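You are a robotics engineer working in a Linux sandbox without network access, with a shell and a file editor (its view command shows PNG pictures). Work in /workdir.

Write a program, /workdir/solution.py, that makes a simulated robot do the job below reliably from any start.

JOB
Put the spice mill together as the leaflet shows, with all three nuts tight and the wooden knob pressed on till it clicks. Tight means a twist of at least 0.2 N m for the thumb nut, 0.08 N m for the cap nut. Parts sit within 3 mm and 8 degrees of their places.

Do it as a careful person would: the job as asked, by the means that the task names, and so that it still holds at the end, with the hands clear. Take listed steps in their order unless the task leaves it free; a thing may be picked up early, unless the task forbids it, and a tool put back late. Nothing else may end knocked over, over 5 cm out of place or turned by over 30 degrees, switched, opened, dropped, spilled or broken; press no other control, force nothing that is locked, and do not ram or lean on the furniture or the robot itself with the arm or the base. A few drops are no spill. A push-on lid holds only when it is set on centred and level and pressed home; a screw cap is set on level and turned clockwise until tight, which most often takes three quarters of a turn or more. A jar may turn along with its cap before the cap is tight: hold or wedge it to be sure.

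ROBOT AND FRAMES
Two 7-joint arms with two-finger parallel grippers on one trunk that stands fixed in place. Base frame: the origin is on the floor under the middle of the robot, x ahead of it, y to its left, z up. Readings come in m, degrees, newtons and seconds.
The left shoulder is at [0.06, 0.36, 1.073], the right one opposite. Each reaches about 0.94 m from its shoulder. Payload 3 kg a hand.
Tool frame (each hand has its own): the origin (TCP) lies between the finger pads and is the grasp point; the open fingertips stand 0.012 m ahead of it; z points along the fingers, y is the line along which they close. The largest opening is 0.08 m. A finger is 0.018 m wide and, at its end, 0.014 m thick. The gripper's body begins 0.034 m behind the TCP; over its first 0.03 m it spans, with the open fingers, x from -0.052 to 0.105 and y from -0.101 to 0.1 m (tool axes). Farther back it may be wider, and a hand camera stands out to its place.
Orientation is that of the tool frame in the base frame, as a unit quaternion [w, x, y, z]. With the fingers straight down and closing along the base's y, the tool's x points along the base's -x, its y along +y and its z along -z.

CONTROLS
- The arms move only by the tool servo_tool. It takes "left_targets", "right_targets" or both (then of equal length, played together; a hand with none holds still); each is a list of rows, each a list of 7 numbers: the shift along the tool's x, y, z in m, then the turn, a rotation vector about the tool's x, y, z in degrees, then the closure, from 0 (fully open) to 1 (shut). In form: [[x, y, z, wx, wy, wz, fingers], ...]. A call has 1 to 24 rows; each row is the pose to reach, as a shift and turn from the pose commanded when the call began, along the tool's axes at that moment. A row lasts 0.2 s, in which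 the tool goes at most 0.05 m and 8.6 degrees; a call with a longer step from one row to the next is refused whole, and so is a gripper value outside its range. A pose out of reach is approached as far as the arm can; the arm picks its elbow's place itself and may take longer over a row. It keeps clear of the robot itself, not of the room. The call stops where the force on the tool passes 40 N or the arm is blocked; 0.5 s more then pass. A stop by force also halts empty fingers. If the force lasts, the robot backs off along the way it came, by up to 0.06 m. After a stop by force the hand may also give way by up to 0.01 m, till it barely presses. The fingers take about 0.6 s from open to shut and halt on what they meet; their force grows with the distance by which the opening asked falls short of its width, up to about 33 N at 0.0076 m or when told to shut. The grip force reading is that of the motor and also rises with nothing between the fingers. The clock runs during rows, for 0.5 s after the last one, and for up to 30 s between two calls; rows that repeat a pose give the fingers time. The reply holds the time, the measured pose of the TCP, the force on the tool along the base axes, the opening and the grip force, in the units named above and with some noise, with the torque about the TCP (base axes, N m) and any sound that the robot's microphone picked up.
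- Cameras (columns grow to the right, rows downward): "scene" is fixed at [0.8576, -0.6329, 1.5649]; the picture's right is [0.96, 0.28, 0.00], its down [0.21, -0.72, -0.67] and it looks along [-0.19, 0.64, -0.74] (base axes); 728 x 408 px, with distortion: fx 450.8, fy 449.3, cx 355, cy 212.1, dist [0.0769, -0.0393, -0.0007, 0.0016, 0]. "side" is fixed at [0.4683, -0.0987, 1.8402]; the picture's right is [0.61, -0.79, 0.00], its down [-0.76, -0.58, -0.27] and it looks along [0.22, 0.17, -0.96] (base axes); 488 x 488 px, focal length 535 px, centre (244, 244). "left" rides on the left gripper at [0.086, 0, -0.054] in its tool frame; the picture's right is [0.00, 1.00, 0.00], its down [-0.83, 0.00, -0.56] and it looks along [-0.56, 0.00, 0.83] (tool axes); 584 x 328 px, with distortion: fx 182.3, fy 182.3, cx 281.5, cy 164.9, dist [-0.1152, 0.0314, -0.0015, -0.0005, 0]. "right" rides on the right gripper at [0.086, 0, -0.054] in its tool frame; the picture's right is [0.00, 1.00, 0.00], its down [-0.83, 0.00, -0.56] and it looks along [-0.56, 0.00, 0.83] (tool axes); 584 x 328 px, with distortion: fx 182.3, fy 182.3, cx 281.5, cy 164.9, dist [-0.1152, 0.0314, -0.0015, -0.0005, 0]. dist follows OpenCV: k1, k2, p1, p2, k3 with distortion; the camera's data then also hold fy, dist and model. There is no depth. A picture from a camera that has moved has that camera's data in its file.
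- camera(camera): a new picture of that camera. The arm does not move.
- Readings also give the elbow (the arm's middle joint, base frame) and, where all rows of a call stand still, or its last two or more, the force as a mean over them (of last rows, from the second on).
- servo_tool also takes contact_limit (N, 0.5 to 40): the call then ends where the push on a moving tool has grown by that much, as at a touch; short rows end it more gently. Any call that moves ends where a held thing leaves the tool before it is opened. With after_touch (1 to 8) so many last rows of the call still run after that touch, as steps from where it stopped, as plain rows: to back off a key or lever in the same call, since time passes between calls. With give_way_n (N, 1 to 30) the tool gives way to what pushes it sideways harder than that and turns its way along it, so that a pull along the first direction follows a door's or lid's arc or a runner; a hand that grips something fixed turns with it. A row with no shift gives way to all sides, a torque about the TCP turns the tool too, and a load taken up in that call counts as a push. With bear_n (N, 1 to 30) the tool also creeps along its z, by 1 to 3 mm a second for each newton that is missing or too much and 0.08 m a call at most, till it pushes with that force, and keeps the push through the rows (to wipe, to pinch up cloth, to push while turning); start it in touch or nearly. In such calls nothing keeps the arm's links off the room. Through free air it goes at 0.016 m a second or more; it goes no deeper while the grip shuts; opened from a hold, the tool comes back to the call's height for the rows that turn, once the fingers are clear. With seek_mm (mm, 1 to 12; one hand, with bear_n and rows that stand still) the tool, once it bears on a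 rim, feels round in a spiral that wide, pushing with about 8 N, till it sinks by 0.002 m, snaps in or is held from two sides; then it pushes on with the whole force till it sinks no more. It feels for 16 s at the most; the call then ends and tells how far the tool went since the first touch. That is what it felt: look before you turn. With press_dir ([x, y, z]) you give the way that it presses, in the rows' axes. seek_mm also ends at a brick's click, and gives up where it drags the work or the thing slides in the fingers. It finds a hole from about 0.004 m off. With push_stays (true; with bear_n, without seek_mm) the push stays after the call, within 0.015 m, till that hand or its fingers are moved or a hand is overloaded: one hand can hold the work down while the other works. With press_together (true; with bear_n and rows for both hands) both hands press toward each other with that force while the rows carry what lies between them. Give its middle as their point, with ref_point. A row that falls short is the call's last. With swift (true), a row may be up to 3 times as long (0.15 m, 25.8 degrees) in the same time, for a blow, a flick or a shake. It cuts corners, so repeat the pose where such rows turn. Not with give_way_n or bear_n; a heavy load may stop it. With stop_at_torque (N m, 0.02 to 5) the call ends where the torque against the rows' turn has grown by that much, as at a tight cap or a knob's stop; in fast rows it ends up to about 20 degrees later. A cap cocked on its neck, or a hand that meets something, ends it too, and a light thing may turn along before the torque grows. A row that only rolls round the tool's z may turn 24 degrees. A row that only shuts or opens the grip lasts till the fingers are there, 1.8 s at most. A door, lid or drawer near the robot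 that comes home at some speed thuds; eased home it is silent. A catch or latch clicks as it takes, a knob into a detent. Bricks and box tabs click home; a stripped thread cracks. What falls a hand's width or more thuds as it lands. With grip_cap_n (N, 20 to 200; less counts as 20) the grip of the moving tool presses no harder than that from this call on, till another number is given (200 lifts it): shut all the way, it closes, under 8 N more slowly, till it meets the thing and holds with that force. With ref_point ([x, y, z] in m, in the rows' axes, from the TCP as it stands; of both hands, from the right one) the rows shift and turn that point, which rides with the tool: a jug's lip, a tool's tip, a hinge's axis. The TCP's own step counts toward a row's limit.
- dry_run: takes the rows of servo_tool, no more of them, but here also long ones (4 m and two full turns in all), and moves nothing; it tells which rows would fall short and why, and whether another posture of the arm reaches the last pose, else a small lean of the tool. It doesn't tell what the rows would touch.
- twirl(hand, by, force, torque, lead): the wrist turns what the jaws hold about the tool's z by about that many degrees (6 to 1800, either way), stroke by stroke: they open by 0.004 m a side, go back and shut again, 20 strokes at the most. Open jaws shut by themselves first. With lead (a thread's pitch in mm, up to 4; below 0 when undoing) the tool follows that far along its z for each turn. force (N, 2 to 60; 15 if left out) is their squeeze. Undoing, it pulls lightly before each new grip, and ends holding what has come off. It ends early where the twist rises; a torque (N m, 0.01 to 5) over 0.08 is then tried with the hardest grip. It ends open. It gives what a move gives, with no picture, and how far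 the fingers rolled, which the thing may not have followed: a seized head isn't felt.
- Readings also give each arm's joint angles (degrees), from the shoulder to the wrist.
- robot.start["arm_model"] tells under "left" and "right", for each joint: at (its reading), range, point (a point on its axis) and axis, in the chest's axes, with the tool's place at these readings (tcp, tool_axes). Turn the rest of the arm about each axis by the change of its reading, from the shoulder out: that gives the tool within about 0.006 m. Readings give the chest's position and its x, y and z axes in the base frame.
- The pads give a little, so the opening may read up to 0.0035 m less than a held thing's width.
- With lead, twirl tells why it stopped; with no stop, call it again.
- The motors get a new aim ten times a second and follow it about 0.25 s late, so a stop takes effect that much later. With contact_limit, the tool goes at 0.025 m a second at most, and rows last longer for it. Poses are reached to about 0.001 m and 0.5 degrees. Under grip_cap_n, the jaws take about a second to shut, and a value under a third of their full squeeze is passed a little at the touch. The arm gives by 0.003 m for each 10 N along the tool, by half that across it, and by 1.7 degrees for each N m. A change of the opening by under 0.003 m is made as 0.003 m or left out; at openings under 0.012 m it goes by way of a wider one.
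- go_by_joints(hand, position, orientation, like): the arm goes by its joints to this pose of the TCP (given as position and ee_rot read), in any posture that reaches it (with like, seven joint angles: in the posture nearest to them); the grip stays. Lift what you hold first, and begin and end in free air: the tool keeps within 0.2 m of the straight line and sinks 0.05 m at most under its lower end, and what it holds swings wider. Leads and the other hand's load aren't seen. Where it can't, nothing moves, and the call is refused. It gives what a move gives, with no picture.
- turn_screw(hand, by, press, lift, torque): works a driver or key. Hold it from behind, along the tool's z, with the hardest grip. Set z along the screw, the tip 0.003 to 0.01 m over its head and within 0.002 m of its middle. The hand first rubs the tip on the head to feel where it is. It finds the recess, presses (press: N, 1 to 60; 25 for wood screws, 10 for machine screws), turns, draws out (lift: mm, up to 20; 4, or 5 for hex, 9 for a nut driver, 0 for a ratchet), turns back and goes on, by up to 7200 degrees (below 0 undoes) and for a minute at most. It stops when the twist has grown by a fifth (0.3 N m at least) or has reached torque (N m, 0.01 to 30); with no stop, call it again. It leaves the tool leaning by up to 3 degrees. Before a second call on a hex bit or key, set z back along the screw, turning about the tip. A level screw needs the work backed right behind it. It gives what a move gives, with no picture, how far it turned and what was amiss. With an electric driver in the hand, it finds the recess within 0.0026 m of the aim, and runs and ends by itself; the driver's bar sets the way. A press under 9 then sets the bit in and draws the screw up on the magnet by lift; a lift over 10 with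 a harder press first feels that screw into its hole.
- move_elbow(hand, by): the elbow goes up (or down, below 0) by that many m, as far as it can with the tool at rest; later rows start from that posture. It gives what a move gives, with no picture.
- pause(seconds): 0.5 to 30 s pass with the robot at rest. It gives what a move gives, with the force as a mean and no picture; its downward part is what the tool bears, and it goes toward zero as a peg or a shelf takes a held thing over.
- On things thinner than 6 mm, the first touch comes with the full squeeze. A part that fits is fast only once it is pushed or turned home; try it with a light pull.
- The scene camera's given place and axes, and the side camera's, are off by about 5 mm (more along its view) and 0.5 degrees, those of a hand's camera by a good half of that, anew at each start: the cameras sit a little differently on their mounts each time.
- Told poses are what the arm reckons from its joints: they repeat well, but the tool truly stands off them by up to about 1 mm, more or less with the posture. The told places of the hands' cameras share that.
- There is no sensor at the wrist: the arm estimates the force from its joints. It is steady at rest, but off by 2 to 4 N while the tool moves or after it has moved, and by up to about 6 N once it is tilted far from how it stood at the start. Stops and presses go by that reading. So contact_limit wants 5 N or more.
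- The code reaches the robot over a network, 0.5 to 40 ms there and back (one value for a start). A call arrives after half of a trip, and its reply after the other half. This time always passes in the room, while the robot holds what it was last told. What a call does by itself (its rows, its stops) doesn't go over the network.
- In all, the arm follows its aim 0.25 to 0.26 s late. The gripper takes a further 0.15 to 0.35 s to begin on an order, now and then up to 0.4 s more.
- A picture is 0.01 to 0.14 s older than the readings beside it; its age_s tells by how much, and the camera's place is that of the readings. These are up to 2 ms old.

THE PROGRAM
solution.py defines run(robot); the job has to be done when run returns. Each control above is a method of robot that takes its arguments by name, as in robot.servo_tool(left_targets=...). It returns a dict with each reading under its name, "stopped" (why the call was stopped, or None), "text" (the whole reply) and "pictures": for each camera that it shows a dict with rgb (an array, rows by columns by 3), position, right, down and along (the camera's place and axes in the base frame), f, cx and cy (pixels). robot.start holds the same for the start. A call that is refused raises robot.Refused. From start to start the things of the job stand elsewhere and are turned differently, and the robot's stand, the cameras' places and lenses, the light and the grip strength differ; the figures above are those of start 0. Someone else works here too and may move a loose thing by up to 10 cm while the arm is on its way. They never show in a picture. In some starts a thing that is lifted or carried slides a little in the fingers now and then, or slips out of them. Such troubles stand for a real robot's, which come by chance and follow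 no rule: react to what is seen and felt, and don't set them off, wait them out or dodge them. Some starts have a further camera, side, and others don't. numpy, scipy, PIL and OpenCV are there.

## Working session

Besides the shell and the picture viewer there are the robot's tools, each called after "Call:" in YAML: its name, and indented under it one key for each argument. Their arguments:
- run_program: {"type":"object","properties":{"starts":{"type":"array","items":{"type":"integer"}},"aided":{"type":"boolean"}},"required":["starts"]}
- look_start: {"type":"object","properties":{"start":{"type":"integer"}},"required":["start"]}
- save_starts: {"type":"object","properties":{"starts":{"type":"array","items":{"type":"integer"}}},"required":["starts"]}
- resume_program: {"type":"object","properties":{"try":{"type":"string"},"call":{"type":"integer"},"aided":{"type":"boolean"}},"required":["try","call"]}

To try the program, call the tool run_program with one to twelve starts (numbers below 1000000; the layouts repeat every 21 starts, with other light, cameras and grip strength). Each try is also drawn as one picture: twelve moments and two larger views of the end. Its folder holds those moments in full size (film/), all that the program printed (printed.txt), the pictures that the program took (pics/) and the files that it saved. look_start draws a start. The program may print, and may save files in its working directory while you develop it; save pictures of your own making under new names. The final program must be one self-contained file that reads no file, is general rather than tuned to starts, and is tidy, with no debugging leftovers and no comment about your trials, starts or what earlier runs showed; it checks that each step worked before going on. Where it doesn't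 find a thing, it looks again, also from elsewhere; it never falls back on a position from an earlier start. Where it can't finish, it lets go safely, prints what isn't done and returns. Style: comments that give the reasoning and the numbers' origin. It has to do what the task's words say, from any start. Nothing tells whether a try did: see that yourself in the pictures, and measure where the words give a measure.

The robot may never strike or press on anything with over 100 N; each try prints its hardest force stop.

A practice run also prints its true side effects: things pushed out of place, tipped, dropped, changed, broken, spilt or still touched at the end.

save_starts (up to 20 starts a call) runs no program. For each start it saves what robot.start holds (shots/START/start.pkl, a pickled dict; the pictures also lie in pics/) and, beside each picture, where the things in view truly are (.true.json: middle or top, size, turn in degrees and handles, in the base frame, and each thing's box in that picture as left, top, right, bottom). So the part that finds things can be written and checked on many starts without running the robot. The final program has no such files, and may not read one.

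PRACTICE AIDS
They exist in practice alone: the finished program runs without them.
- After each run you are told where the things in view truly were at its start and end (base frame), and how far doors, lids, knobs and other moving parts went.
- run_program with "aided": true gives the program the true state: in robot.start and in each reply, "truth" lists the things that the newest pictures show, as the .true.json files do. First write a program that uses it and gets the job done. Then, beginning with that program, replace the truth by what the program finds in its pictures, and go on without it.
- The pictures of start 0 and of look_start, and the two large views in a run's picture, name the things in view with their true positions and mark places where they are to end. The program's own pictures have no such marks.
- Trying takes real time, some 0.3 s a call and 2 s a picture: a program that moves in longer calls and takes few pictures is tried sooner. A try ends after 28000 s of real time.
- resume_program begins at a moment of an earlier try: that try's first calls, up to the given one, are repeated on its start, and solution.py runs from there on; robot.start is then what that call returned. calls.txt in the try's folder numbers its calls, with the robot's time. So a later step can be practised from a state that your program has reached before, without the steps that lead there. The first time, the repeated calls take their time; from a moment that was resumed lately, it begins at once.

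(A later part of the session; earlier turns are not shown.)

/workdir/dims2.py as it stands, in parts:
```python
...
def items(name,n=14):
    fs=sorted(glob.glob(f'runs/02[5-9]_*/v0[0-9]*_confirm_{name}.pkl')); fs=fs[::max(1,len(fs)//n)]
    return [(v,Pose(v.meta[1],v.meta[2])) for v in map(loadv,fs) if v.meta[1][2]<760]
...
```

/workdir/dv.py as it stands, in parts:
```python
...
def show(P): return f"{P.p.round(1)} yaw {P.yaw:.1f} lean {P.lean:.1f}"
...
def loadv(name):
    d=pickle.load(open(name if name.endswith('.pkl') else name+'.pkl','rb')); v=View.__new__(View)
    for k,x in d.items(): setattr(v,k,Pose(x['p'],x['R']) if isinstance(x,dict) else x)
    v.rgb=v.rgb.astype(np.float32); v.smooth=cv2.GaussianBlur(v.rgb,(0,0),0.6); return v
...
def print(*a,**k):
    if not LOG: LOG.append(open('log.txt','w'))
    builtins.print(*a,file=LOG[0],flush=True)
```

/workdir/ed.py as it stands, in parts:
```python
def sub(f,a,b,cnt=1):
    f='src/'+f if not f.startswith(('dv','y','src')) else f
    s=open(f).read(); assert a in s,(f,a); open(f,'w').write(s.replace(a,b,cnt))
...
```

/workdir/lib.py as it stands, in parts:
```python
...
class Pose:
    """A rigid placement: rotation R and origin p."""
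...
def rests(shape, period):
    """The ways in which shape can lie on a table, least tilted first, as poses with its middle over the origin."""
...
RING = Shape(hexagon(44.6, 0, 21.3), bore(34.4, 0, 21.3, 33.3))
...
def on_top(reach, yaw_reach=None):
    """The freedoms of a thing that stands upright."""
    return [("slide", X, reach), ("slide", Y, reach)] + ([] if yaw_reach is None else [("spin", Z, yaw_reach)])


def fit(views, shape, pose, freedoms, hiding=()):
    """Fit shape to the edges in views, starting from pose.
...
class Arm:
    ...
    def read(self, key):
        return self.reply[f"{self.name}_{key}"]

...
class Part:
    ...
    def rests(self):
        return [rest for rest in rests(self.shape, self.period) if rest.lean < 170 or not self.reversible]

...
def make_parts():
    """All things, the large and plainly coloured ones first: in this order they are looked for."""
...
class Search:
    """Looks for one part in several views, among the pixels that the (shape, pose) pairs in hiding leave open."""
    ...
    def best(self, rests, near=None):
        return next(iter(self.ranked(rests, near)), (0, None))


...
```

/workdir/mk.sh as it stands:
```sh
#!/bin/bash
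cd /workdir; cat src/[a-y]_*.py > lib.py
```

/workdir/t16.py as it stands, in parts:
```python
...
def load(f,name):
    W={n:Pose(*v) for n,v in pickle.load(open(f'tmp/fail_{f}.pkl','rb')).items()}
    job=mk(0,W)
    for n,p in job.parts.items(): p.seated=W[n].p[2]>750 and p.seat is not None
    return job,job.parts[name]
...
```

View /workdir/o.png

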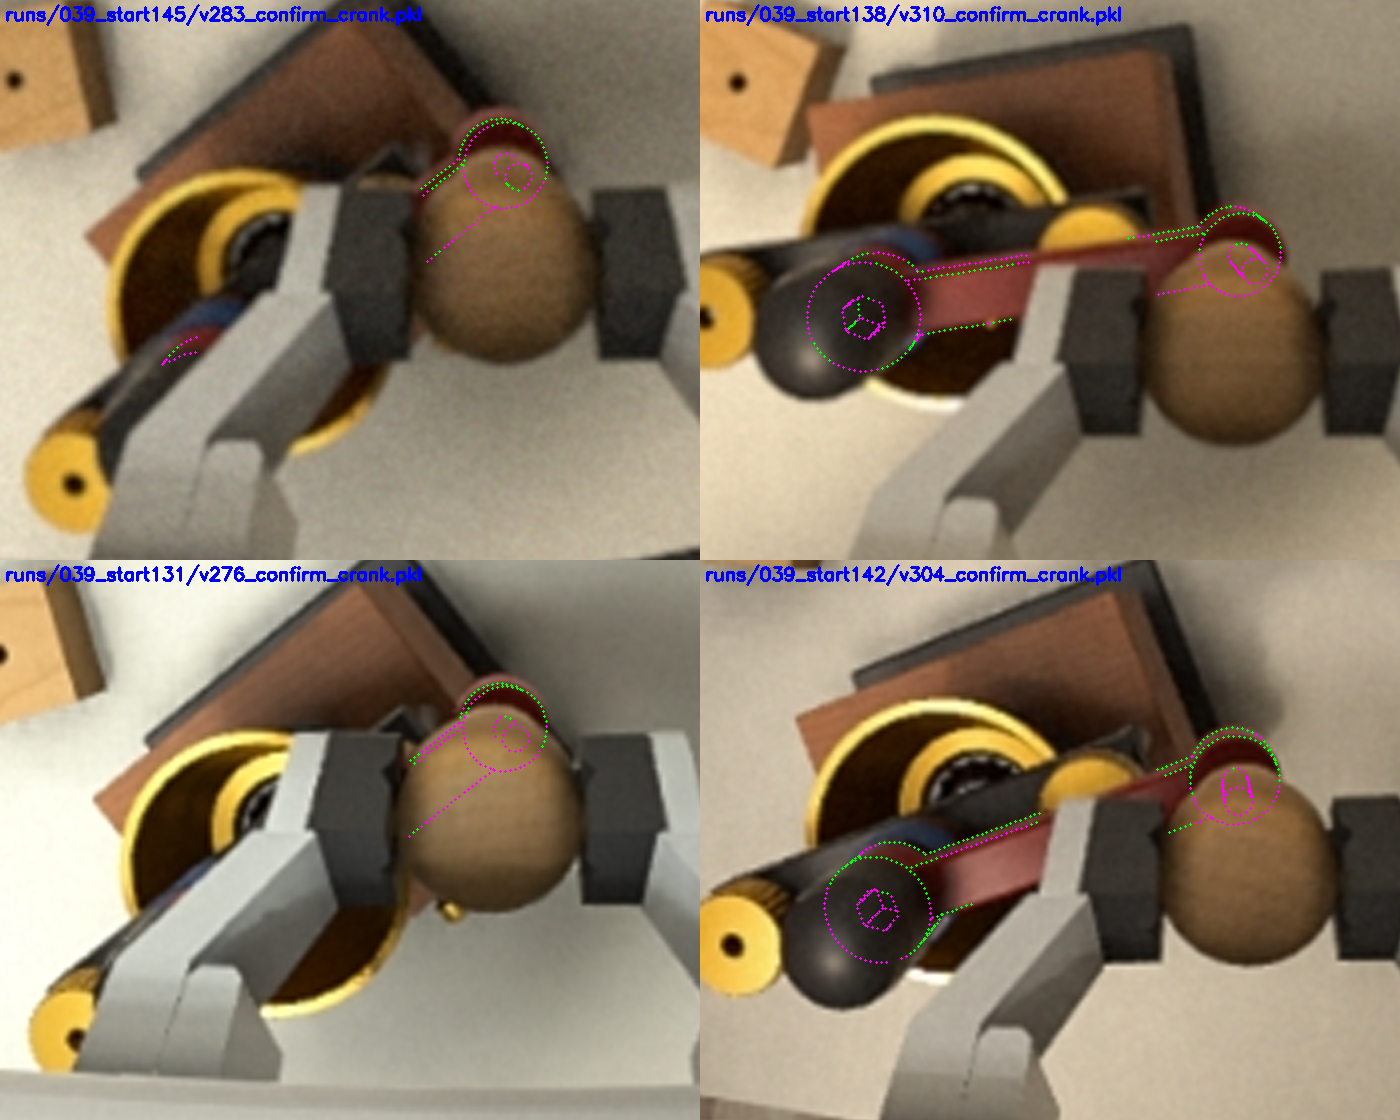

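```bash
cd /workdir && cat src/f_find.py; cat t24.py; ls runs/039_start138 | head -80 | tr '\n' ' '
```

```text
def ramp(values, zero, one):
    return np.clip((values - zero) / (one - zero), 0, 1)


def hued(centre, width, least, most=2.0):
    return lambda hue, saturation, _: (np.exp(-0.5 * (wrap(hue - centre) / width) ** 2) * ramp(saturation, least - 0.15, least)
                                       * ramp(saturation, most + 0.2, most))


def rod(_, saturation, light):
    """Polished steel up to 11 pixels wide is as pale as the table, but has streaks lighter and darker than both its sides."""
    grey, disc = np.log(light + 0.1), cv2.getStructuringElement(cv2.MORPH_ELLIPSE, (11, 11))
    streaks = cv2.morphologyEx(grey, cv2.MORPH_CLOSE, disc) - cv2.morphologyEx(grey, cv2.MORPH_OPEN, disc)
    return ramp(streaks, 0.1, 0.35) * ramp(saturation, 0.3, 0.18)


# How much a pixel's hue, saturation and brightness look like each material. Glints on metal are paler and yellower.
MATERIALS = {"dark wood": hued(21, 6, 0.35), "pale wood": hued(34, 5, 0.28, 0.52), "red": hued(2, 8, 0.4), "blue": hued(220, 15, 0.3),
             "brass": lambda *tones: np.maximum(hued(40, 5, 0.55)(*tones), hued(57, 7, 0.25)(*tones)),
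             "bronze": lambda *tones: np.maximum(hued(22, 5, 0.4)(*tones), hued(32, 5, 0.3)(*tones) * ramp(tones[2], 0.8, 1)),
             "iron": lambda _, saturation, light: ramp(saturation, 0.3, 0.18) * ramp(light, 0.65, 0.45),
             "steel": lambda _, saturation, light: ramp(saturation, 0.25, 0.14) * ramp(abs(light - 1), 0.1, 0.3) * ramp(light, 0.15, 0.35),
             "rod": rod, "table": lambda _, saturation, light: ramp(saturation, 0.25, 0.12) * ramp(light, 0.55, 0.85)}
# The table top as far as the arms get, in cells of 2 mm.
CELL = 2.0
CELLS = np.stack(np.meshgrid(np.arange(558, 1040, CELL), np.arange(-370, 512, CELL), [TABLE], indexing="ij"), -1)[:, :, 0]


def cells_of(points):
    return tuple(np.clip(np.rint((points[..., i] - CELLS[0, 0, i]) / CELL).astype(int), 0, CELLS.shape[i] - 1) for i in (0, 1))


def stencil(points):
    """A filter that is 1 in all over the footprint of points, and one that is so over a band round it."""
    half = int(np.hypot(*points[:, :2].T).max() / CELL) + 6
    inside = np.zeros((2 * half + 1,) * 2, np.uint8)
    inside[tuple(np.rint(points[:, :2].T / CELL).astype(int) + half)] = 1
    inside = cv2.morphologyEx(inside, cv2.MORPH_CLOSE, np.ones((3, 3), np.uint8))
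    filled = np.uint8(binary_fill_holes(inside))
    band = grown(filled, 4) - grown(filled, 1)
    return np.float32(inside / inside.sum()), np.float32(band / band.sum())


class Search:
    """Looks for one part in several views, among the pixels that the (shape, pose) pairs in hiding leave open."""

    def __init__(self, views, part, hiding):
        self.views, self.part, self.hiding = views, part, hiding
        # The shaft may lie across things, and shows well on wood and brass.
        self.masked = [(shape, pose) for shape, pose in hiding if part.shape is not SHAFT or shape not in (HOLDER, DRAWER, HOPPER)]
        self.layers = [np.float32(np.dstack([MATERIALS[part.material](*view.tones), 1 - MATERIALS["table"](*view.tones), np.ones(view.rgb.shape[:2])])
                                  * view.uncovered(self.masked)[..., None]) for view in views]

    @cached_property
    def vacant(self):
        """The cells that no known thing stands on, or leans over as the leaflet does."""
        taken = np.zeros(CELLS.shape[:2], np.uint8)
        for shape, pose in self.masked:
            for corners in shape.corners:
                cells = np.rint((pose(corners) - CELLS[0, 0])[:, 1::-1] / CELL).astype(np.int32)
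                cv2.fillConvexPoly(taken, cv2.convexHull(cells), 1)
        if self.part.shape is SHAFT:  # the table's edges look like rods
            taken[:12] = taken[-12:] = taken[:, :12] = taken[:, -12:] = 1
        return taken == 0

    def swept(self, level):
        """The part's colour, and all that isn't table, laid onto a plane over the table.
        What truly lies in that plane falls onto itself from every view."""
        points, total = cv2.resize(CELLS, None, fx=0.25, fy=0.25, interpolation=cv2.INTER_AREA) + Z * level, 0
        for view, layers in zip(self.views, self.layers):
            pixels, weight = (cv2.resize(np.float32(coarse), CELLS.shape[1::-1]) for coarse in (view.project(points), view.worth(points)))
            total = total + cv2.remap(layers, pixels, None, cv2.INTER_LINEAR) * weight[..., None]
        return (total[..., i] / (total[..., 2] + 0.05) for i in (0, 1))

    def guesses(self, rest, near):
        """Poses at the three best places for the footprint of the part at rest, each with the yaws that fit there."""
        skin = rest(self.part.shape.skin)
        colour, clutter = self.swept(np.percentile(skin[:, 2], 70))
        yaws = np.arange(0, self.part.period if rest.lean < 1 or rest.lean > 179 else 360, 10 if np.ptp(skin) > 60 else 15)
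        scores = np.array([cv2.filter2D(colour, -1, inside) - 0.4 * cv2.filter2D(colour + clutter, -1, band)
                           for inside, band in (stencil(skin @ turn(Z, yaw).T) for yaw in yaws)])
        best = scores.max(0) * (self.vacant | (self.part.shape is CASE)) * (1 if near is None else np.hypot(*(CELLS - near)[..., :2].T).T < 50)
        peaks = np.argwhere((best == maximum_filter(best, 13)) & (best > max(0.03, 0.6 * best.max())))
        for i, j in sorted(peaks, key=lambda peak: -best[tuple(peak)])[:3]:
            window = np.s_[max(i - 5, 0):i + 6, max(j - 5, 0):j + 6]
            for yaw, score in zip(yaws, scores):
                if score[window].max() > 0.85 * best[i, j]:
                    yield Pose.upright(CELLS[window].reshape(-1, 3)[score[window].argmax()], yaw) @ rest

    def judge(self, pose, propped=False):
        """Fit the edges from a guess; returns the merit, from 0 to 1, and the pose. Edges and colour count alike.
        A propped part's height and slope are fitted too. That costs a little merit, and to sink into a neighbour more."""
        shape = self.part.shape
        middle, skin = pose(shape.middle), pose(shape.skin[::7])
        hiding = [(other, place) for other, place in self.hiding if flat(place.p - middle) < 200]
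        worth = [view.shows(skin, hiding).mean() * view.worth(middle) for view in self.views]
        chosen = [i for i in np.argsort(worth)[-3:] if worth[i] > 0.3 * max(worth)]
        views, spins = [self.views[i] for i in chosen], self.part.period > 10 or 1 < pose.lean < 179
        pose, quality = fit(views, shape, pose, on_top(4) + [("spin", Z, 8, middle)] * spins, hiding)
        if propped:
            along = pose.R[:, np.argmax(shape.high - shape.low)]
            side = unit(np.cross(Z, along))
            pose, quality = fit(views, shape, pose, [("slide", along, 8), ("slide", side, 0), ("spin", Z, 0, middle),
                                                     ("slide", Z, 5), ("spin", side, 4, middle)], hiding)
        if self.part.astray:
            skin = pose(shape.skin)
            sunk = -min(0, skin[:, 2].min() - TABLE, *(other.depth(place.inverse()(skin)).min() for other, place in hiding))
            quality -= 0.06 * propped + max(sunk - 2, 0) / 20
        inside, outside = np.zeros(3), np.zeros(3)
        for i in chosen:
            mask = self.views[i].silhouette(shape, pose)
            inside += self.layers[i][mask > 0].sum(0)
            outside += self.layers[i][grown(mask, 4) > grown(mask, 1)].sum(0)
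        return (quality + inside[0] / (inside[2] + 1) - outside[0] / (outside[2] + 1)) / 2, pose

    def ranked(self, rests, near=None):
        """The merits and poses of all guesses, best first."""
        def judged(guesses):
            return sorted(((*self.judge(pose, propped), propped) for pose, propped in guesses), key=lambda guess: -guess[0])

        found = judged((pose, rest in self.part.props) for rest in rests for pose in self.guesses(rest, near))
        if self.part.shape is SHAFT and near is not None:  # its long edges fit anywhere along it, and either way round
            for _, pose, propped in found[:2]:
                along = pose.R[:, 2] * [1, 1, propped]
                ways = pose, pose.turned(unit(np.cross(Z, along)) if propped else Z, 180, pose([0, 0, 65]))
                found += judged((way.shifted(along * by), propped) for way in ways for by in range(-21, 22, 7))
        return sorted((guess[:2] for guess in found), key=lambda guess: -guess[0])

    def best(self, rests, near=None):
        return next(iter(self.ranked(rests, near)), (0, None))


def find_leaflet(views, hiding):
    """The leaflet's pose, or None: on its plane, and on no other, the print from all views falls together."""
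    greys = [np.log(view.rgb.mean(2) + 10) for view in views]
    details = [(cv2.GaussianBlur(grey, (0, 0), 1.5) - cv2.GaussianBlur(grey, (0, 0), 6)) * view.uncovered(hiding) for view, grey in zip(views, greys)]

    def laid(pose, step, top):
        board = pose(np.stack(np.meshgrid(np.arange(-500, 501, step), [0], np.arange(25, top, 5.0)), -1)[0])
        return np.array([cv2.remap(detail, np.float32(view.project(board)), None, cv2.INTER_LINEAR) for view, detail in zip(views, details)])

    def agreement(pose):
        seen = laid(pose, 5, 130)
        return (seen.sum(0) ** 2).sum() / (seen ** 2).sum()

    def standing(x, yaw):
        return Pose([x, 0, TABLE], turn(Z, yaw) @ turn(X, -LEAFLET_LEAN))

    x, yaw = max(itertools.product(range(860, 1050, 6), range(-110, -69, 3)), key=lambda option: agreement(standing(*option)))
    pose = max((standing(x + dx, yaw + by) for dx in range(-4, 5, 2) for by in (-1.5, 0, 1.5)), key=agreement)
    # Its two lowest rows of four drawings, 100 mm apart, tell where its middle is. A part beside it shows in one row at most.
    seen = laid(pose, 2, 180)
    rows = np.array_split(np.maximum(seen.sum(0) ** 2 - (seen ** 2).sum(0), 0), 2, axis=1)
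    drawn = np.minimum(*(row.mean(1) for row in rows)) ** 0.25
    middle = np.convolve(drawn, 1 - np.cos(np.arange(201) * np.pi / 25), "same").argmax()
    return pose @ Pose(X * (2 * middle - 500)) if agreement(pose) > 2 else None
exec(open('t20.py').read().split("class ShaftSearch")[0])
rows=[]
for d,n in [a.split(':') for a in sys.argv[1:]]:
    row=[]
    for i in range(3):
        v=loadv(f'runs/{d}/v{n}_ex{i}.pkl'); m=v.meta; P=Pose(m[1],m[2]); sh=PARTS[m[0]].shape
        overlay(v,[(sh,P)],'/tmp/o',2); im=cv2.imread('/tmp/o.png')
        x,y=np.clip((v.project(P(sh.middle))*2).astype(int),[220,130],[1168-220,656-130]); row.append(im[y-130:y+130,x-220:x+220])
    rows.append(np.hstack(row))
cv2.imwrite('o.png',np.vstack(rows))
calls.txt film film.png log.txt pics printed.txt solution.py v001_sv0.pkl v001_sv1.pkl v001_sv10.pkl v001_sv11.pkl v001_sv2.pkl v001_sv3.pkl v001_sv4.pkl v001_sv5.pkl v001_sv6.pkl v001_sv7.pkl v001_sv8.pkl v001_sv9.pkl v001_truth.pkl v014_ex0.pkl v014_ex1.pkl v014_ex2.pkl v015_ex0.pkl v015_ex1.pkl v015_ex2.pkl v023_mishap_right.pkl v026_sv0.pkl v026_sv1.pkl v026_sv10.pkl v026_sv11.pkl v026_sv2.pkl v026_sv3.pkl v026_sv4.pkl v026_sv5.pkl v026_sv6.pkl v026_sv7.pkl v026_sv8.pkl v026_sv9.pkl v026_truth.pkl v043_ex0.pkl v043_ex1.pkl v043_ex2.pkl v044_ex0.pkl v044_ex1.pkl v044_ex2.pkl v045_ex0.pkl v045_ex1.pkl v045_ex2.pkl v047_mishap_right.pkl v048_sv0.pkl v048_sv1.pkl v048_sv10.pkl v048_sv11.pkl v048_sv2.pkl v048_sv3.pkl v048_sv4.pkl v048_sv5.pkl v048_sv6.pkl v048_sv7.pkl v048_sv8.pkl v048_sv9.pkl v048_truth.pkl v063_ex0.pkl v063_ex1.pkl v063_ex2.pkl v067_confirm_drawer.pkl v068_confirm_drawer.pkl v069_confirm_drawer.pkl v071_sight_drawer.pkl v084_confirm_shaft.pkl v085_confirm_shaft.pkl v086_confirm_shaft.pkl v088_sight_shaft.pkl v093_inspect_shaft.pkl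 v097_confirm_cone.pkl v099_confirm_cone.pkl v100_confirm_cone.pkl v101_confirm_cone.pkl v104_confirm_cone.pkl 
```

```bash
cd /workdir && python3 t24.py 039_start138:014 039_start138:043 039_start138:063 039_start142:058
```

```text
(no output)
```

View /workdir/o.png

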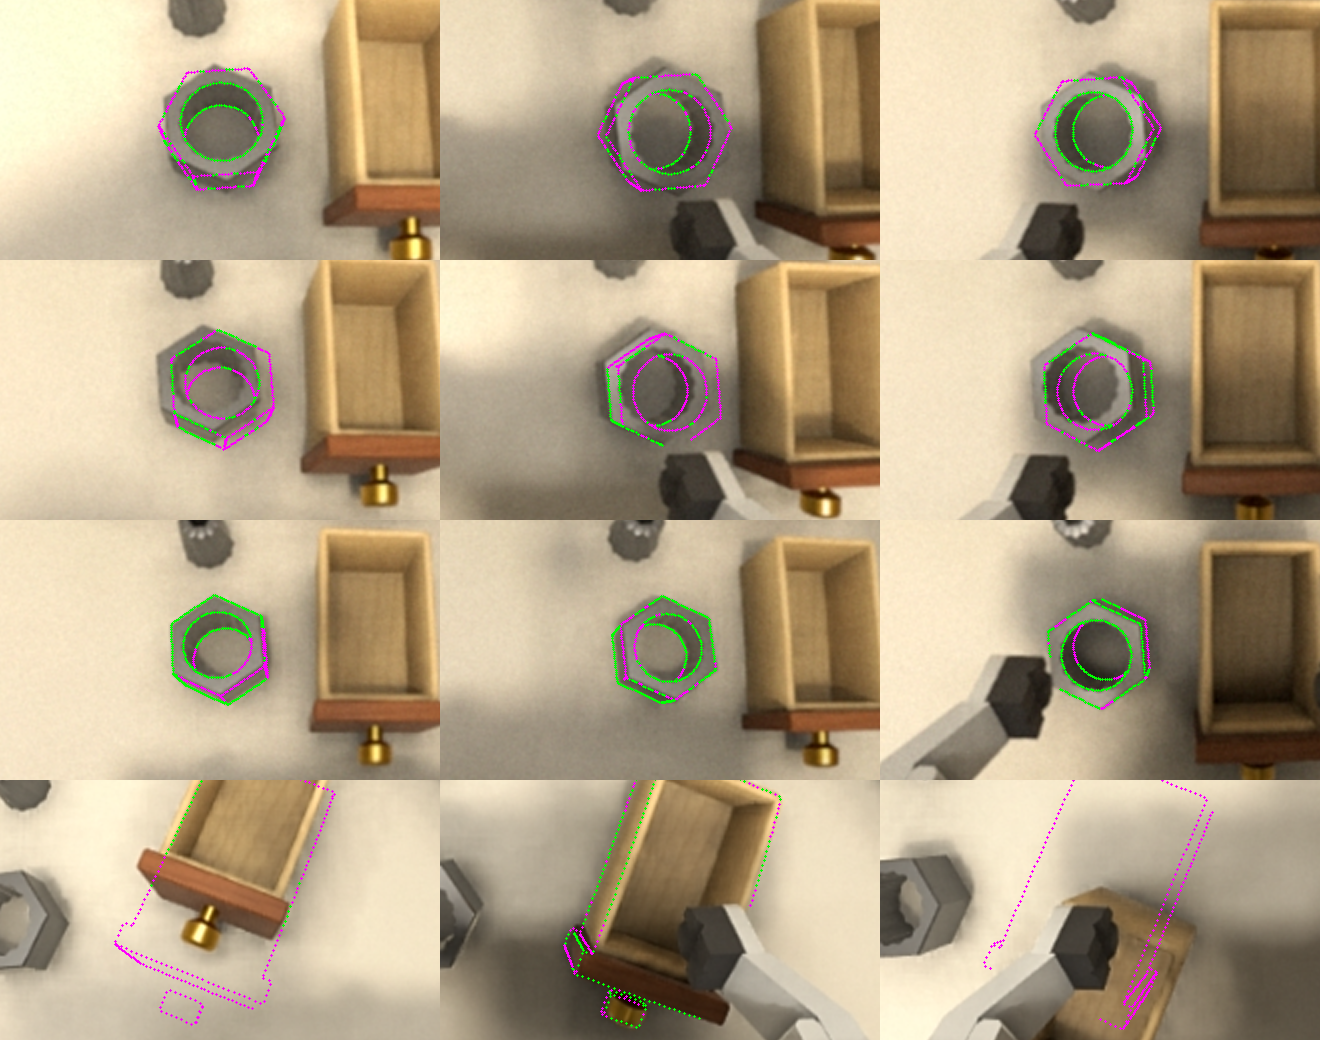

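```bash
cd /workdir && cp -r src src_039 && cat ed.py && cat > e_.py <<'E'
from ed import *
sub('f_find','''                if score[window].max() > 0.85 * best[i, j]:''','''                if score[window].max() > (0.5 if self.part.shape is RING and rest.lean < 1 else 0.85) * best[i, j]:''')
sub('f_find','''        pose, quality = fit(views, shape, pose, on_top(4) + [("spin", Z, 8, middle)] * spins, hiding)''',
'''        # Steel is the colour of a shadow, which draws the guess aside.
        pose, quality = fit(views, shape, pose, on_top(8 if self.part.material == "steel" else 4) + [("spin", Z, 8, middle)] * spins, hiding)''')
E
python3 e_.py; ./mk.sh; cat > t32.py <<'E'
import sys,glob,time
exec(open('lib.py').read()); exec(open('dv.py').read().split('import builtins')[0])
P=make_parts()
for n in ('014','043','063'):
    V=[loadv(f'runs/039_start138/v{n}_ex{i}.pkl') for i in range(3)]
    t=time.time(); m,p=Search(V,P['ring'],[]).best(P['ring'].rests,np.array([688,324,740.])); print(n,round(m,2),show(p),round(time.time()-t,1))
for n in ('001','026','048'):
    V=[loadv(f'runs/039_start138/v{n}_sv{i}.pkl') for i in range(12)]
    T={k:Pose(a,b) for k,(a,b,c) in pickle.load(open(f'runs/039_start138/v{n}_truth.pkl','rb')).items()}
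    hid=[(P[k].shape,T[k]) for k in T if k not in('ring','leaflet','cone')]
    t=time.time(); m,p=Search(V,P['ring'],hid).best(P['ring'].rests[:1]); print(n,round(m,2),p and show(p),round(time.time()-t,1))
E
python3 t32.py
```

```text
def sub(f,a,b,cnt=1):
    f='src/'+f if not f.startswith(('dv','y','src')) else f
    s=open(f).read(); assert a in s,(f,a); open(f,'w').write(s.replace(a,b,cnt))
def between(f,a,b,new):
    f='src/'+f if not f.startswith(('dv','y','src')) else f
    s=open(f).read(); i=s.index(a); j=s.index(b,i+1) if b else len(s); open(f,'w').write(s[:i]+new+s[j:])
014 0.49 [687.3 324.5 740. ] yaw 31.4 lean 0.0 3.2
043 0.6 [687.2 324.5 740. ] yaw 31.3 lean 0.0 2.5
063 0.63 [687.3 323.8 740. ] yaw 31.7 lean 0.0 4.1
001 0.45 [694.6 318.6 740. ] yaw 40.6 lean 0.0 1.3
026 0.6 [687.  324.6 740. ] yaw 32.4 lean 0.0 1.3
048 0.62 [687.  324.5 740. ] yaw 31.7 lean 0.0 2.2Traceback (most recent call last):
  File "/workdir/e_.py", line 2, in <module>
    sub('f_find','''                if score[window].max() > 0.85 * best[i, j]:''','''                if score[window].max() > (0.5 if self.part.shape is RING and rest.lean < 1 else 0.85) * best[i, j]:''')
    ~~~^^^^^^^^^^^^^^^^^^^^^^^^^^^^^^^^^^^^^^^^^^^^^^^^^^^^^^^^^^^^^^^^^^^^^^^^^^^^^^^^^^^^^^^^^^^^^^^^^^^^^^^^^^^^^^^^^^^^^^^^^^^^^^^^^^^^^^^^^^^^^^^^^^^^^^^^^^^^^^^^^^^^^^^^^^^^^^^^^^^^^^^^^^^^^^^^^^^^^^
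  File "/workdir/ed.py", line 3, in sub
    s=open(f).read(); assert a in s,(f,a); open(f,'w').write(s.replace(a,b,cnt))
      ~~~~^^^
FileNotFoundError: [Errno 2] No such file or directory: 'src/f_find'
```

```bash
cd /workdir && cat > t32.py <<'E'
import sys,glob,time
exec(open('lib.py').read()); exec(open('dv.py').read().split('import builtins')[0])
P=make_parts()
T={k:Pose(a,b) for k,(a,b,c) in pickle.load(open(f'runs/039_start138/v001_truth.pkl','rb')).items()}
hid=[(P[k].shape,T[k]) for k in ('case','hopper','holder','shaft','drawer','bridge','crank','spacer')]
for n in ('014','043','063'):
    V=[loadv(f'runs/039_start138/v{n}_ex{i}.pkl') for i in range(3)]
    t=time.time(); m,p=Search(V,P['ring'],hid).best(P['ring'].rests,np.array([688,324,740.])); print(n,round(m,2),show(p),round(time.time()-t,1))
for n in ('001','026','048'):
    V=[loadv(f'runs/039_start138/v{n}_sv{i}.pkl') for i in range(12)]
    t=time.time(); m,p=Search(V,P['ring'],hid).best(P['ring'].rests[:1]); print(n,round(m,2),p and show(p),round(time.time()-t,1))
E
python3 t32.py; sed -i "s/'f_find'/'f_find.py'/" e_.py; python3 e_.py; ./mk.sh; python3 t32.py; grep -h "found ring" runs/03[3-9]*/log.txt | awk '{print $3}' | sort -n | tr '\n' ' ' | cut -c1-1500
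```

```text
014 0.49 [687.4 324.3 740. ] yaw 28.0 lean 0.0 4.4
043 0.37 [683.9 318.3 740. ] yaw 30.7 lean 0.0 3.3
063 0.63 [687.3 323.8 740. ] yaw 31.7 lean 0.0 4.8
001 0.45 [694.6 318.6 740. ] yaw 40.6 lean 0.0 1.6
026 0.6 [687.  324.6 740. ] yaw 32.4 lean 0.0 1.6
048 0.62 [687.  324.5 740. ] yaw 31.7 lean 0.0 1.6
014 0.5 [687.5 324.4 740. ] yaw 29.8 lean 0.0 5.1
043 0.6 [687.2 324.4 740. ] yaw 30.9 lean 0.0 3.8
063 0.63 [687.3 323.8 740. ] yaw 31.2 lean 0.0 4.9
001 0.51 [689.  324.7 740. ] yaw 32.3 lean 0.0 1.6
026 0.6 [687.  324.6 740. ] yaw 32.4 lean 0.0 1.6
048 0.62 [687.  324.5 740. ] yaw 31.7 lean 0.0 1.6
0.00 0.02 0.08 0.09 0.10 0.10 0.11 0.11 0.11 0.12 0.13 0.13 0.14 0.14 0.15 0.16 0.17 0.21 0.23 0.57 0.59 0.60 0.60 0.61 0.61 0.61 0.62 0.62 0.62 0.62 0.63 0.63 0.63 0.63 0.63 0.63 0.63 0.63 0.64 0.64 0.64 0.64 0.64 0.64 0.64 0.64 0.64 0.64 0.64 0.64 0.65 0.65 0.65 0.65 0.65 0.65 0.65 0.65 0.65 0.65 0.65 0.65 0.65 0.65 0.65 0.65 0.66 0.66 0.66 0.66 0.66 0.66 0.66 0.66 0.66 0.66 0.66 0.66 0.66 0.66 0.66 0.66 0.66 0.66 0.66 0.66 0.66 0.66 0.66 0.66 0.67 0.67 0.67 0.67 0.67 0.67 0.67 0.67 0.67 0.67 0.67 0.67 0.67 0.67 0.67 0.67 0.67 0.67 0.67 0.67 0.67 0.67 0.67 0.67 0.67 0.67 0.67 0.67 0.67 0.67 0.67 0.68 0.68 0.68 0.68 0.68 0.68 0.68 0.68 0.68 0.68 0.68 0.68 0.68 0.68 0.68 0.68 0.68 0.68 0.68 0.68 0.68 0.68 0.68 0.68 0.68 0.68 0.69 0.69 0.69 0.69 0.69 0.69 0.69 0.69 0.69 0.69 0.69 0.69 0.69 0.69 0.69 0.69 0.69 0.69 0.69 0.69 0.69 0.69 0.69 0.69 0.69 0.69 0.69 0.69 0.69 0.69 0.69 0.69 0.69 0.69 0.70 0.70 0.70 0.70 0.70 0.70 0.70 0.70 0.70 0.70 0.70 0.70 0.70 0.70 0.70 0.70 0.70 0.70 0.70 0.70 0.70 0.70 0.70 0.70 0.70 0.70 0.70 0.70 0.70 0.70 0.71 0.71 0.71 0.71 0.71 0.71 0.71 0.71 0.71 0.71 0.71 0.71 0.71 0.71 0.71 0.71 0.72 0.72 0.72 0.72 0.72 0.72 0.72 0.72 0.72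 0.72 0.72 0.72 0.72 0.72 0.72 0.72 0.72 0.72 0.72 0.72 0.72 0.73 0.73 0.73 0.73 0.73 0.73 0.73 0.73 0.73 0.73 0.73 0.73 0.74 0.74 0.74 0.74 0.74 0.75 0.75 0.75 0.75 0.75 0.75 0.75 0.75 0.75 0.75 0.75 0.75 0.75 0.76 0.76 0.76 0.76 0.76 0.76 0.78 0.80 
```

```bash
cd /workdir && grep -h "!!.*draw_case" runs/03[3-9]*/log.txt | sed 's/  */ /g' | cut -c1-260; grep -h "^  drawn" runs/039*/log.txt | sed 's/  */ /g' | cut -c1-200; grep -h "^  draw " runs/039*/log.txt | sed 's/  */ /g' | cut -c1-200;  grep -i "hardest" runs/039*/printed.txt | head
```

```text
 !! left <genexpr><play<<genexpr><move<draw_case<attempt t=113 p=[725.8 78.4 770.4] F=[ 0.8 -0.2 1. ] Mz=-0.49 w=35.4 g=41.2 the force on the tool passed its limit at 40 N (t [41.1, 53.7, -14.6, 91.4, -80.0, 37.2, -46.9]
 !! right <genexpr><play<<genexpr><move<draw_case<attempt t=130 p=[755.8 44.5 770.9] F=[-4.1 -1.1 4.6] Mz=-0.38 w=35.3 g=28.5 the force on the tool passed its limit at 40 N (t [36.1, 63.0, -9.6, 72.7, -87.0, 16.9, -65.9]
 !! left <genexpr><play<<genexpr><move<draw_case<attempt t=112 p=[712.8 83.7 770.5] F=[-0.4 1.7 -1.4] Mz=-0.30 w=35.5 g=37.9 the force on the tool passed its limit at 40 N (t [42.2, 51.8, -15.6, 95.0, -82.5, 35.9, -44.4]
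 !! left <genexpr><play<<genexpr><move<draw_case<attempt t=110 p=[722.4 94.5 770.8] F=[-5.1 3.9 -2. ] Mz=-0.64 w=35.5 g=36.6 the force on the tool passed its limit at 40 N (t [39.8, 51.8, -15.7, 94.1, -75.6, 32.0, -51.5]
 drawn t=113 p=[703.4 85. 771. ] F=[ 1.1 0.3 -1.8] Mz=-0.05 w=56.4 g=0.1 [-25.37 9.23 0. ] [-22.71 5.79 0.3 ]
 drawn t=110 p=[684.6 75.3 770.7] F=[-0.6 1.3 1.2] Mz=-0.25 w=56.4 g=0.0 [-5.64 2.05 0. ] [-6.64 1.54 0. ]
 drawn t=132 p=[755.8 44.5 770.9] F=[-2.7 -0.6 3.7] Mz=-0.48 w=56.3 g=0.0 [-19.73 7.18 0. ] [-5.21 0.46 0.2 ]
 drawn t=150 p=[741.2 46.7 770.9] F=[-2. 0.4 3.6] Mz=-0.48 w=55.6 g=0.0 [-16.91 6.16 0. ] [-14.67 2.25 0.2 ]
 drawn t=109 p=[715.6 4.7 771.1] F=[-0.7 0.4 0.3] Mz=-0.31 w=56.1 g=0.1 [-28.19 10.26 0. ] [-27.8 7.55 0.4 ]
 drawn t=110 p=[723.2 41.4 769.9] F=[-1.2 -0.1 0.2] Mz=-0.16 w=56.6 g=0.2 [-8.46 3.08 0. ] [-7.55 0.69 -0.8 ]
 drawn t=113 p=[712.8 83.6 770.5] F=[-0.7 0.8 -1.4] Mz=-0.05 w=56.4 g=0.1 [-36.65 13.34 0. ] [-17.24 5.62 -0.2 ]
 drawn t=132 p=[690.6 89.9 770.8] F=[-0.7 2. -1.4] Mz=-0.07 w=56.4 g=0.2 [-19.73 7.18 0. ] [-21.53 6.91 0.1 ]
 drawn t=156 p=[737.8 45.1 771.7] F=[ 1.6 -1.1 4.4] Mz=-0.02 w=56.5 g=0.0 [-11.28 4.1 0. ] [-8.88 1.51 1. ]
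 drawn t=112 p=[722.4 94.5 770.9] F=[-2.5 2.4 -2.1] Mz=-0.28 w=56.5 g=0.1 [-33.83 12.31 0. ] [-7.38 2.28 0.2 ]
 drawn t=130 p=[696. 103. 770.8] F=[-2.4 2. -2.5] Mz=-0.26 w=56.5 g=0.1 [-25.37 9.23 0. ] [-26.64 8.74 0.1 ]
 draw t=80 p=[740.2 21.9 959.8] F=[ 0.5 -1.7 0.1] Mz=-0.08 w=79.9 g=0.0 [-25.37 9.23 0. ] 0 [-45.4 -46. 30.7] yaw 90.0 lean 130.0
 draw t=64 p=[ 609.9 430.1 1090.5] F=[ 0.5 -0.2 0.1] Mz=-0.02 w=80.1 g=0.1 [-5.64 2.05 0. ] 0 [-45.4 -46. 30.7] yaw 90.0 lean 130.0
 draw t=119 p=[626.4 232.8 819.9] F=[-1.6 -1.8 0.2] Mz=-0.24 w=58.8 g=0.1 [-19.73 7.18 0. ] 0 [ 45.4 -46. 30.7] yaw 90.0 lean 130.0
 draw t=137 p=[678. 77. 917.7] F=[-2.4 -0.1 3.6] Mz=-0.48 w=56.3 g=0.0 [-16.91 6.16 0. ] 0 [ 45.4 -46. 30.7] yaw 90.0 lean 130.0
 draw t=78 p=[745.8 6.5 960.3] F=[-0.8 -0.2 0.7] Mz=-0.03 w=80.1 g=0.0 [-28.19 10.26 0. ] 0 [ 45.4 -46. 30.7] yaw 90.0 lean 130.0
 draw t=80 p=[733.1 26.5 959.5] F=[-0.9 -0.4 0.9] Mz=-0.26 w=80.0 g=0.0 [-8.46 3.08 0. ] 0 [ 45.4 -46. 30.7] yaw 90.0 lean 130.0
 draw t=65 p=[ 610.5 430.5 1090. ] F=[0.8 0.3 0.7] Mz=0.06 w=80.1 g=0.1 [-36.65 13.34 0. ] 0 [-45.4 -44. 30.7] yaw 90.0 lean 125.0
 draw t=118 p=[651. 59.7 917.3] F=[-0.4 0.1 -1.6] Mz=-0.09 w=56.4 g=0.1 [-19.73 7.18 0. ] 0 [-45.4 -46. 30.7] yaw 90.0 lean 130.0
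 draw t=143 p=[ 675.3 -125.6 815.3] F=[-0.4 0.6 1.7] Mz=-0.07 w=29.0 g=0.0 [-11.28 4.1 0. ] 0 [ 45.4 -46. 30.7] yaw 90.0 lean 130.0
 draw t=63 p=[ 611.7 430.6 1090.1] F=[ 0.3 -0.8 -0.7] Mz=-0.10 w=80.0 g=0.0 [-33.83 12.31 0. ] 0 [-45.4 -46. 30.7] yaw 90.0 lean 130.0
 draw t=117 p=[662.3 68.9 917.2] F=[-2. 1.7 -2.9] Mz=-0.24 w=56.5 g=0.0 [-25.37 9.23 0. ] 0 [-45.4 -46. 30.7] yaw 90.0 lean 130.0
```

```bash
cd /workdir && for d in runs/039*; do echo $(basename $d) $(sed -n '/DONE tighten the cap/,$p' $d/log.txt | grep "^  aim -\?[0-9]\|truth knob\|truth crank\|^DONE" | sed 's/DONE.*/|/; s/truth \(.\).*in case/\1/; s/  */ /g' | tr '\n' ' '); done; cat runs/039_start138/printed.txt | cut -c1-600
```

```text
039_start129
039_start130 | aim 18.09 aim -0.59 | c [ 0.8 1.3 169. ] -2 | k [ 86.5 -0.5 180. ] -21 | k [ 86.3 -1.5 179. ] -23 aim 0.31 | c [ -0.2 1.5 169. ] -2
039_start131 | aim 40.91 aim -0.75 | c [1.0e-01 1.8e+00 1.7e+02] -2 | k [8.50e+01 1.00e-01 1.81e+02] -7 | k [ 84.5 -0.8 180. ] -8 aim 0.11 | c [ -1.3 0.6 170. ] -1
039_start132 | aim -0.02 | c [ 2. 0. 170.] 0 | k [ 87. -2. 180.] 9 | k [ 87. -3. 179.] 8 aim 1.85 aim 0.38 | c [ 0. -2. 169.] 0
039_start133 | aim 12.51 aim 0.82 | c [ 1. 1.5 170. ] -1 | k [ 85. -1.5 181. ] -2 | k [ 85. -1.5 180. ] -3 aim 0.65 | c [ -1. 1.2 170. ] -2
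039_start137 | aim -13.24 aim 0.03 | c [ 1.2 0.5 169. ] 0 | k [ 85.4 0.7 181. ] 8 | k [ 8.66e+01 -1.00e-01 1.79e+02] 7 aim 2.79 aim -1.19 | c [ -0. -0.3 170. ] 2
039_start138 | aim 42.69 aim -0.49 | c [ -0.6 0.2 169. ] -1 | k [ 85.7 -2.4 181. ] 12 | k [ 85.4 -4.4 179. ] 11 aim 1.65 aim 0.28 | c [-1.7e+00 1.0e-01 1.7e+02] -2
039_start139 | aim -1.62 aim 0.54 | c [ -1.3 -0.6 170. ] 1 | k [ 83.6 0.3 181. ] 7 | k [ 84.1 -0.6 180. ] 6 aim 0.71 | c [ -2.2 0.4 170. ] -1
039_start142 | aim 42.07 aim 0.85 | c [ 0.5 -0.3 169. ] -1 | k [ 84.5 -0.8 181. ] -11 | k [ 84.5 -3. 180. ] -12 aim 1.69 aim -0.37 | c [ -2.2 0.3 170. ] 0
039_start144 | aim 9.02 aim 0.06 | c [ 1.3 0.3 169. ] 0 | k [ 85.3 2.4 181. ] -26 | k [ 85.6 0.4 179. ] -27 aim 0.39 | c [ -0.7 0. 169. ] 0
039_start145 | aim 30.86 aim -0.63 | c [ 1. 1.3 169. ] -1 | k [ 85.3 9.7 180. ] 60 | k [ 83.4 8.4 180. ] 59 aim -7.22 aim -0.29 | c [ -1.7 0.6 170. ] -1
039_start146 | aim -7.98 aim 0.0 | c [ 0.6 1.9 169. ] -1 | k [ 85.9 -1.6 180. ] 31 | k [ 86.1 -2.6 179. ] 30 aim 2.47 aim 0.38 | c [ -1.2 -0.2 170. ] 0
the spice mill is put together | mishaps 3
```

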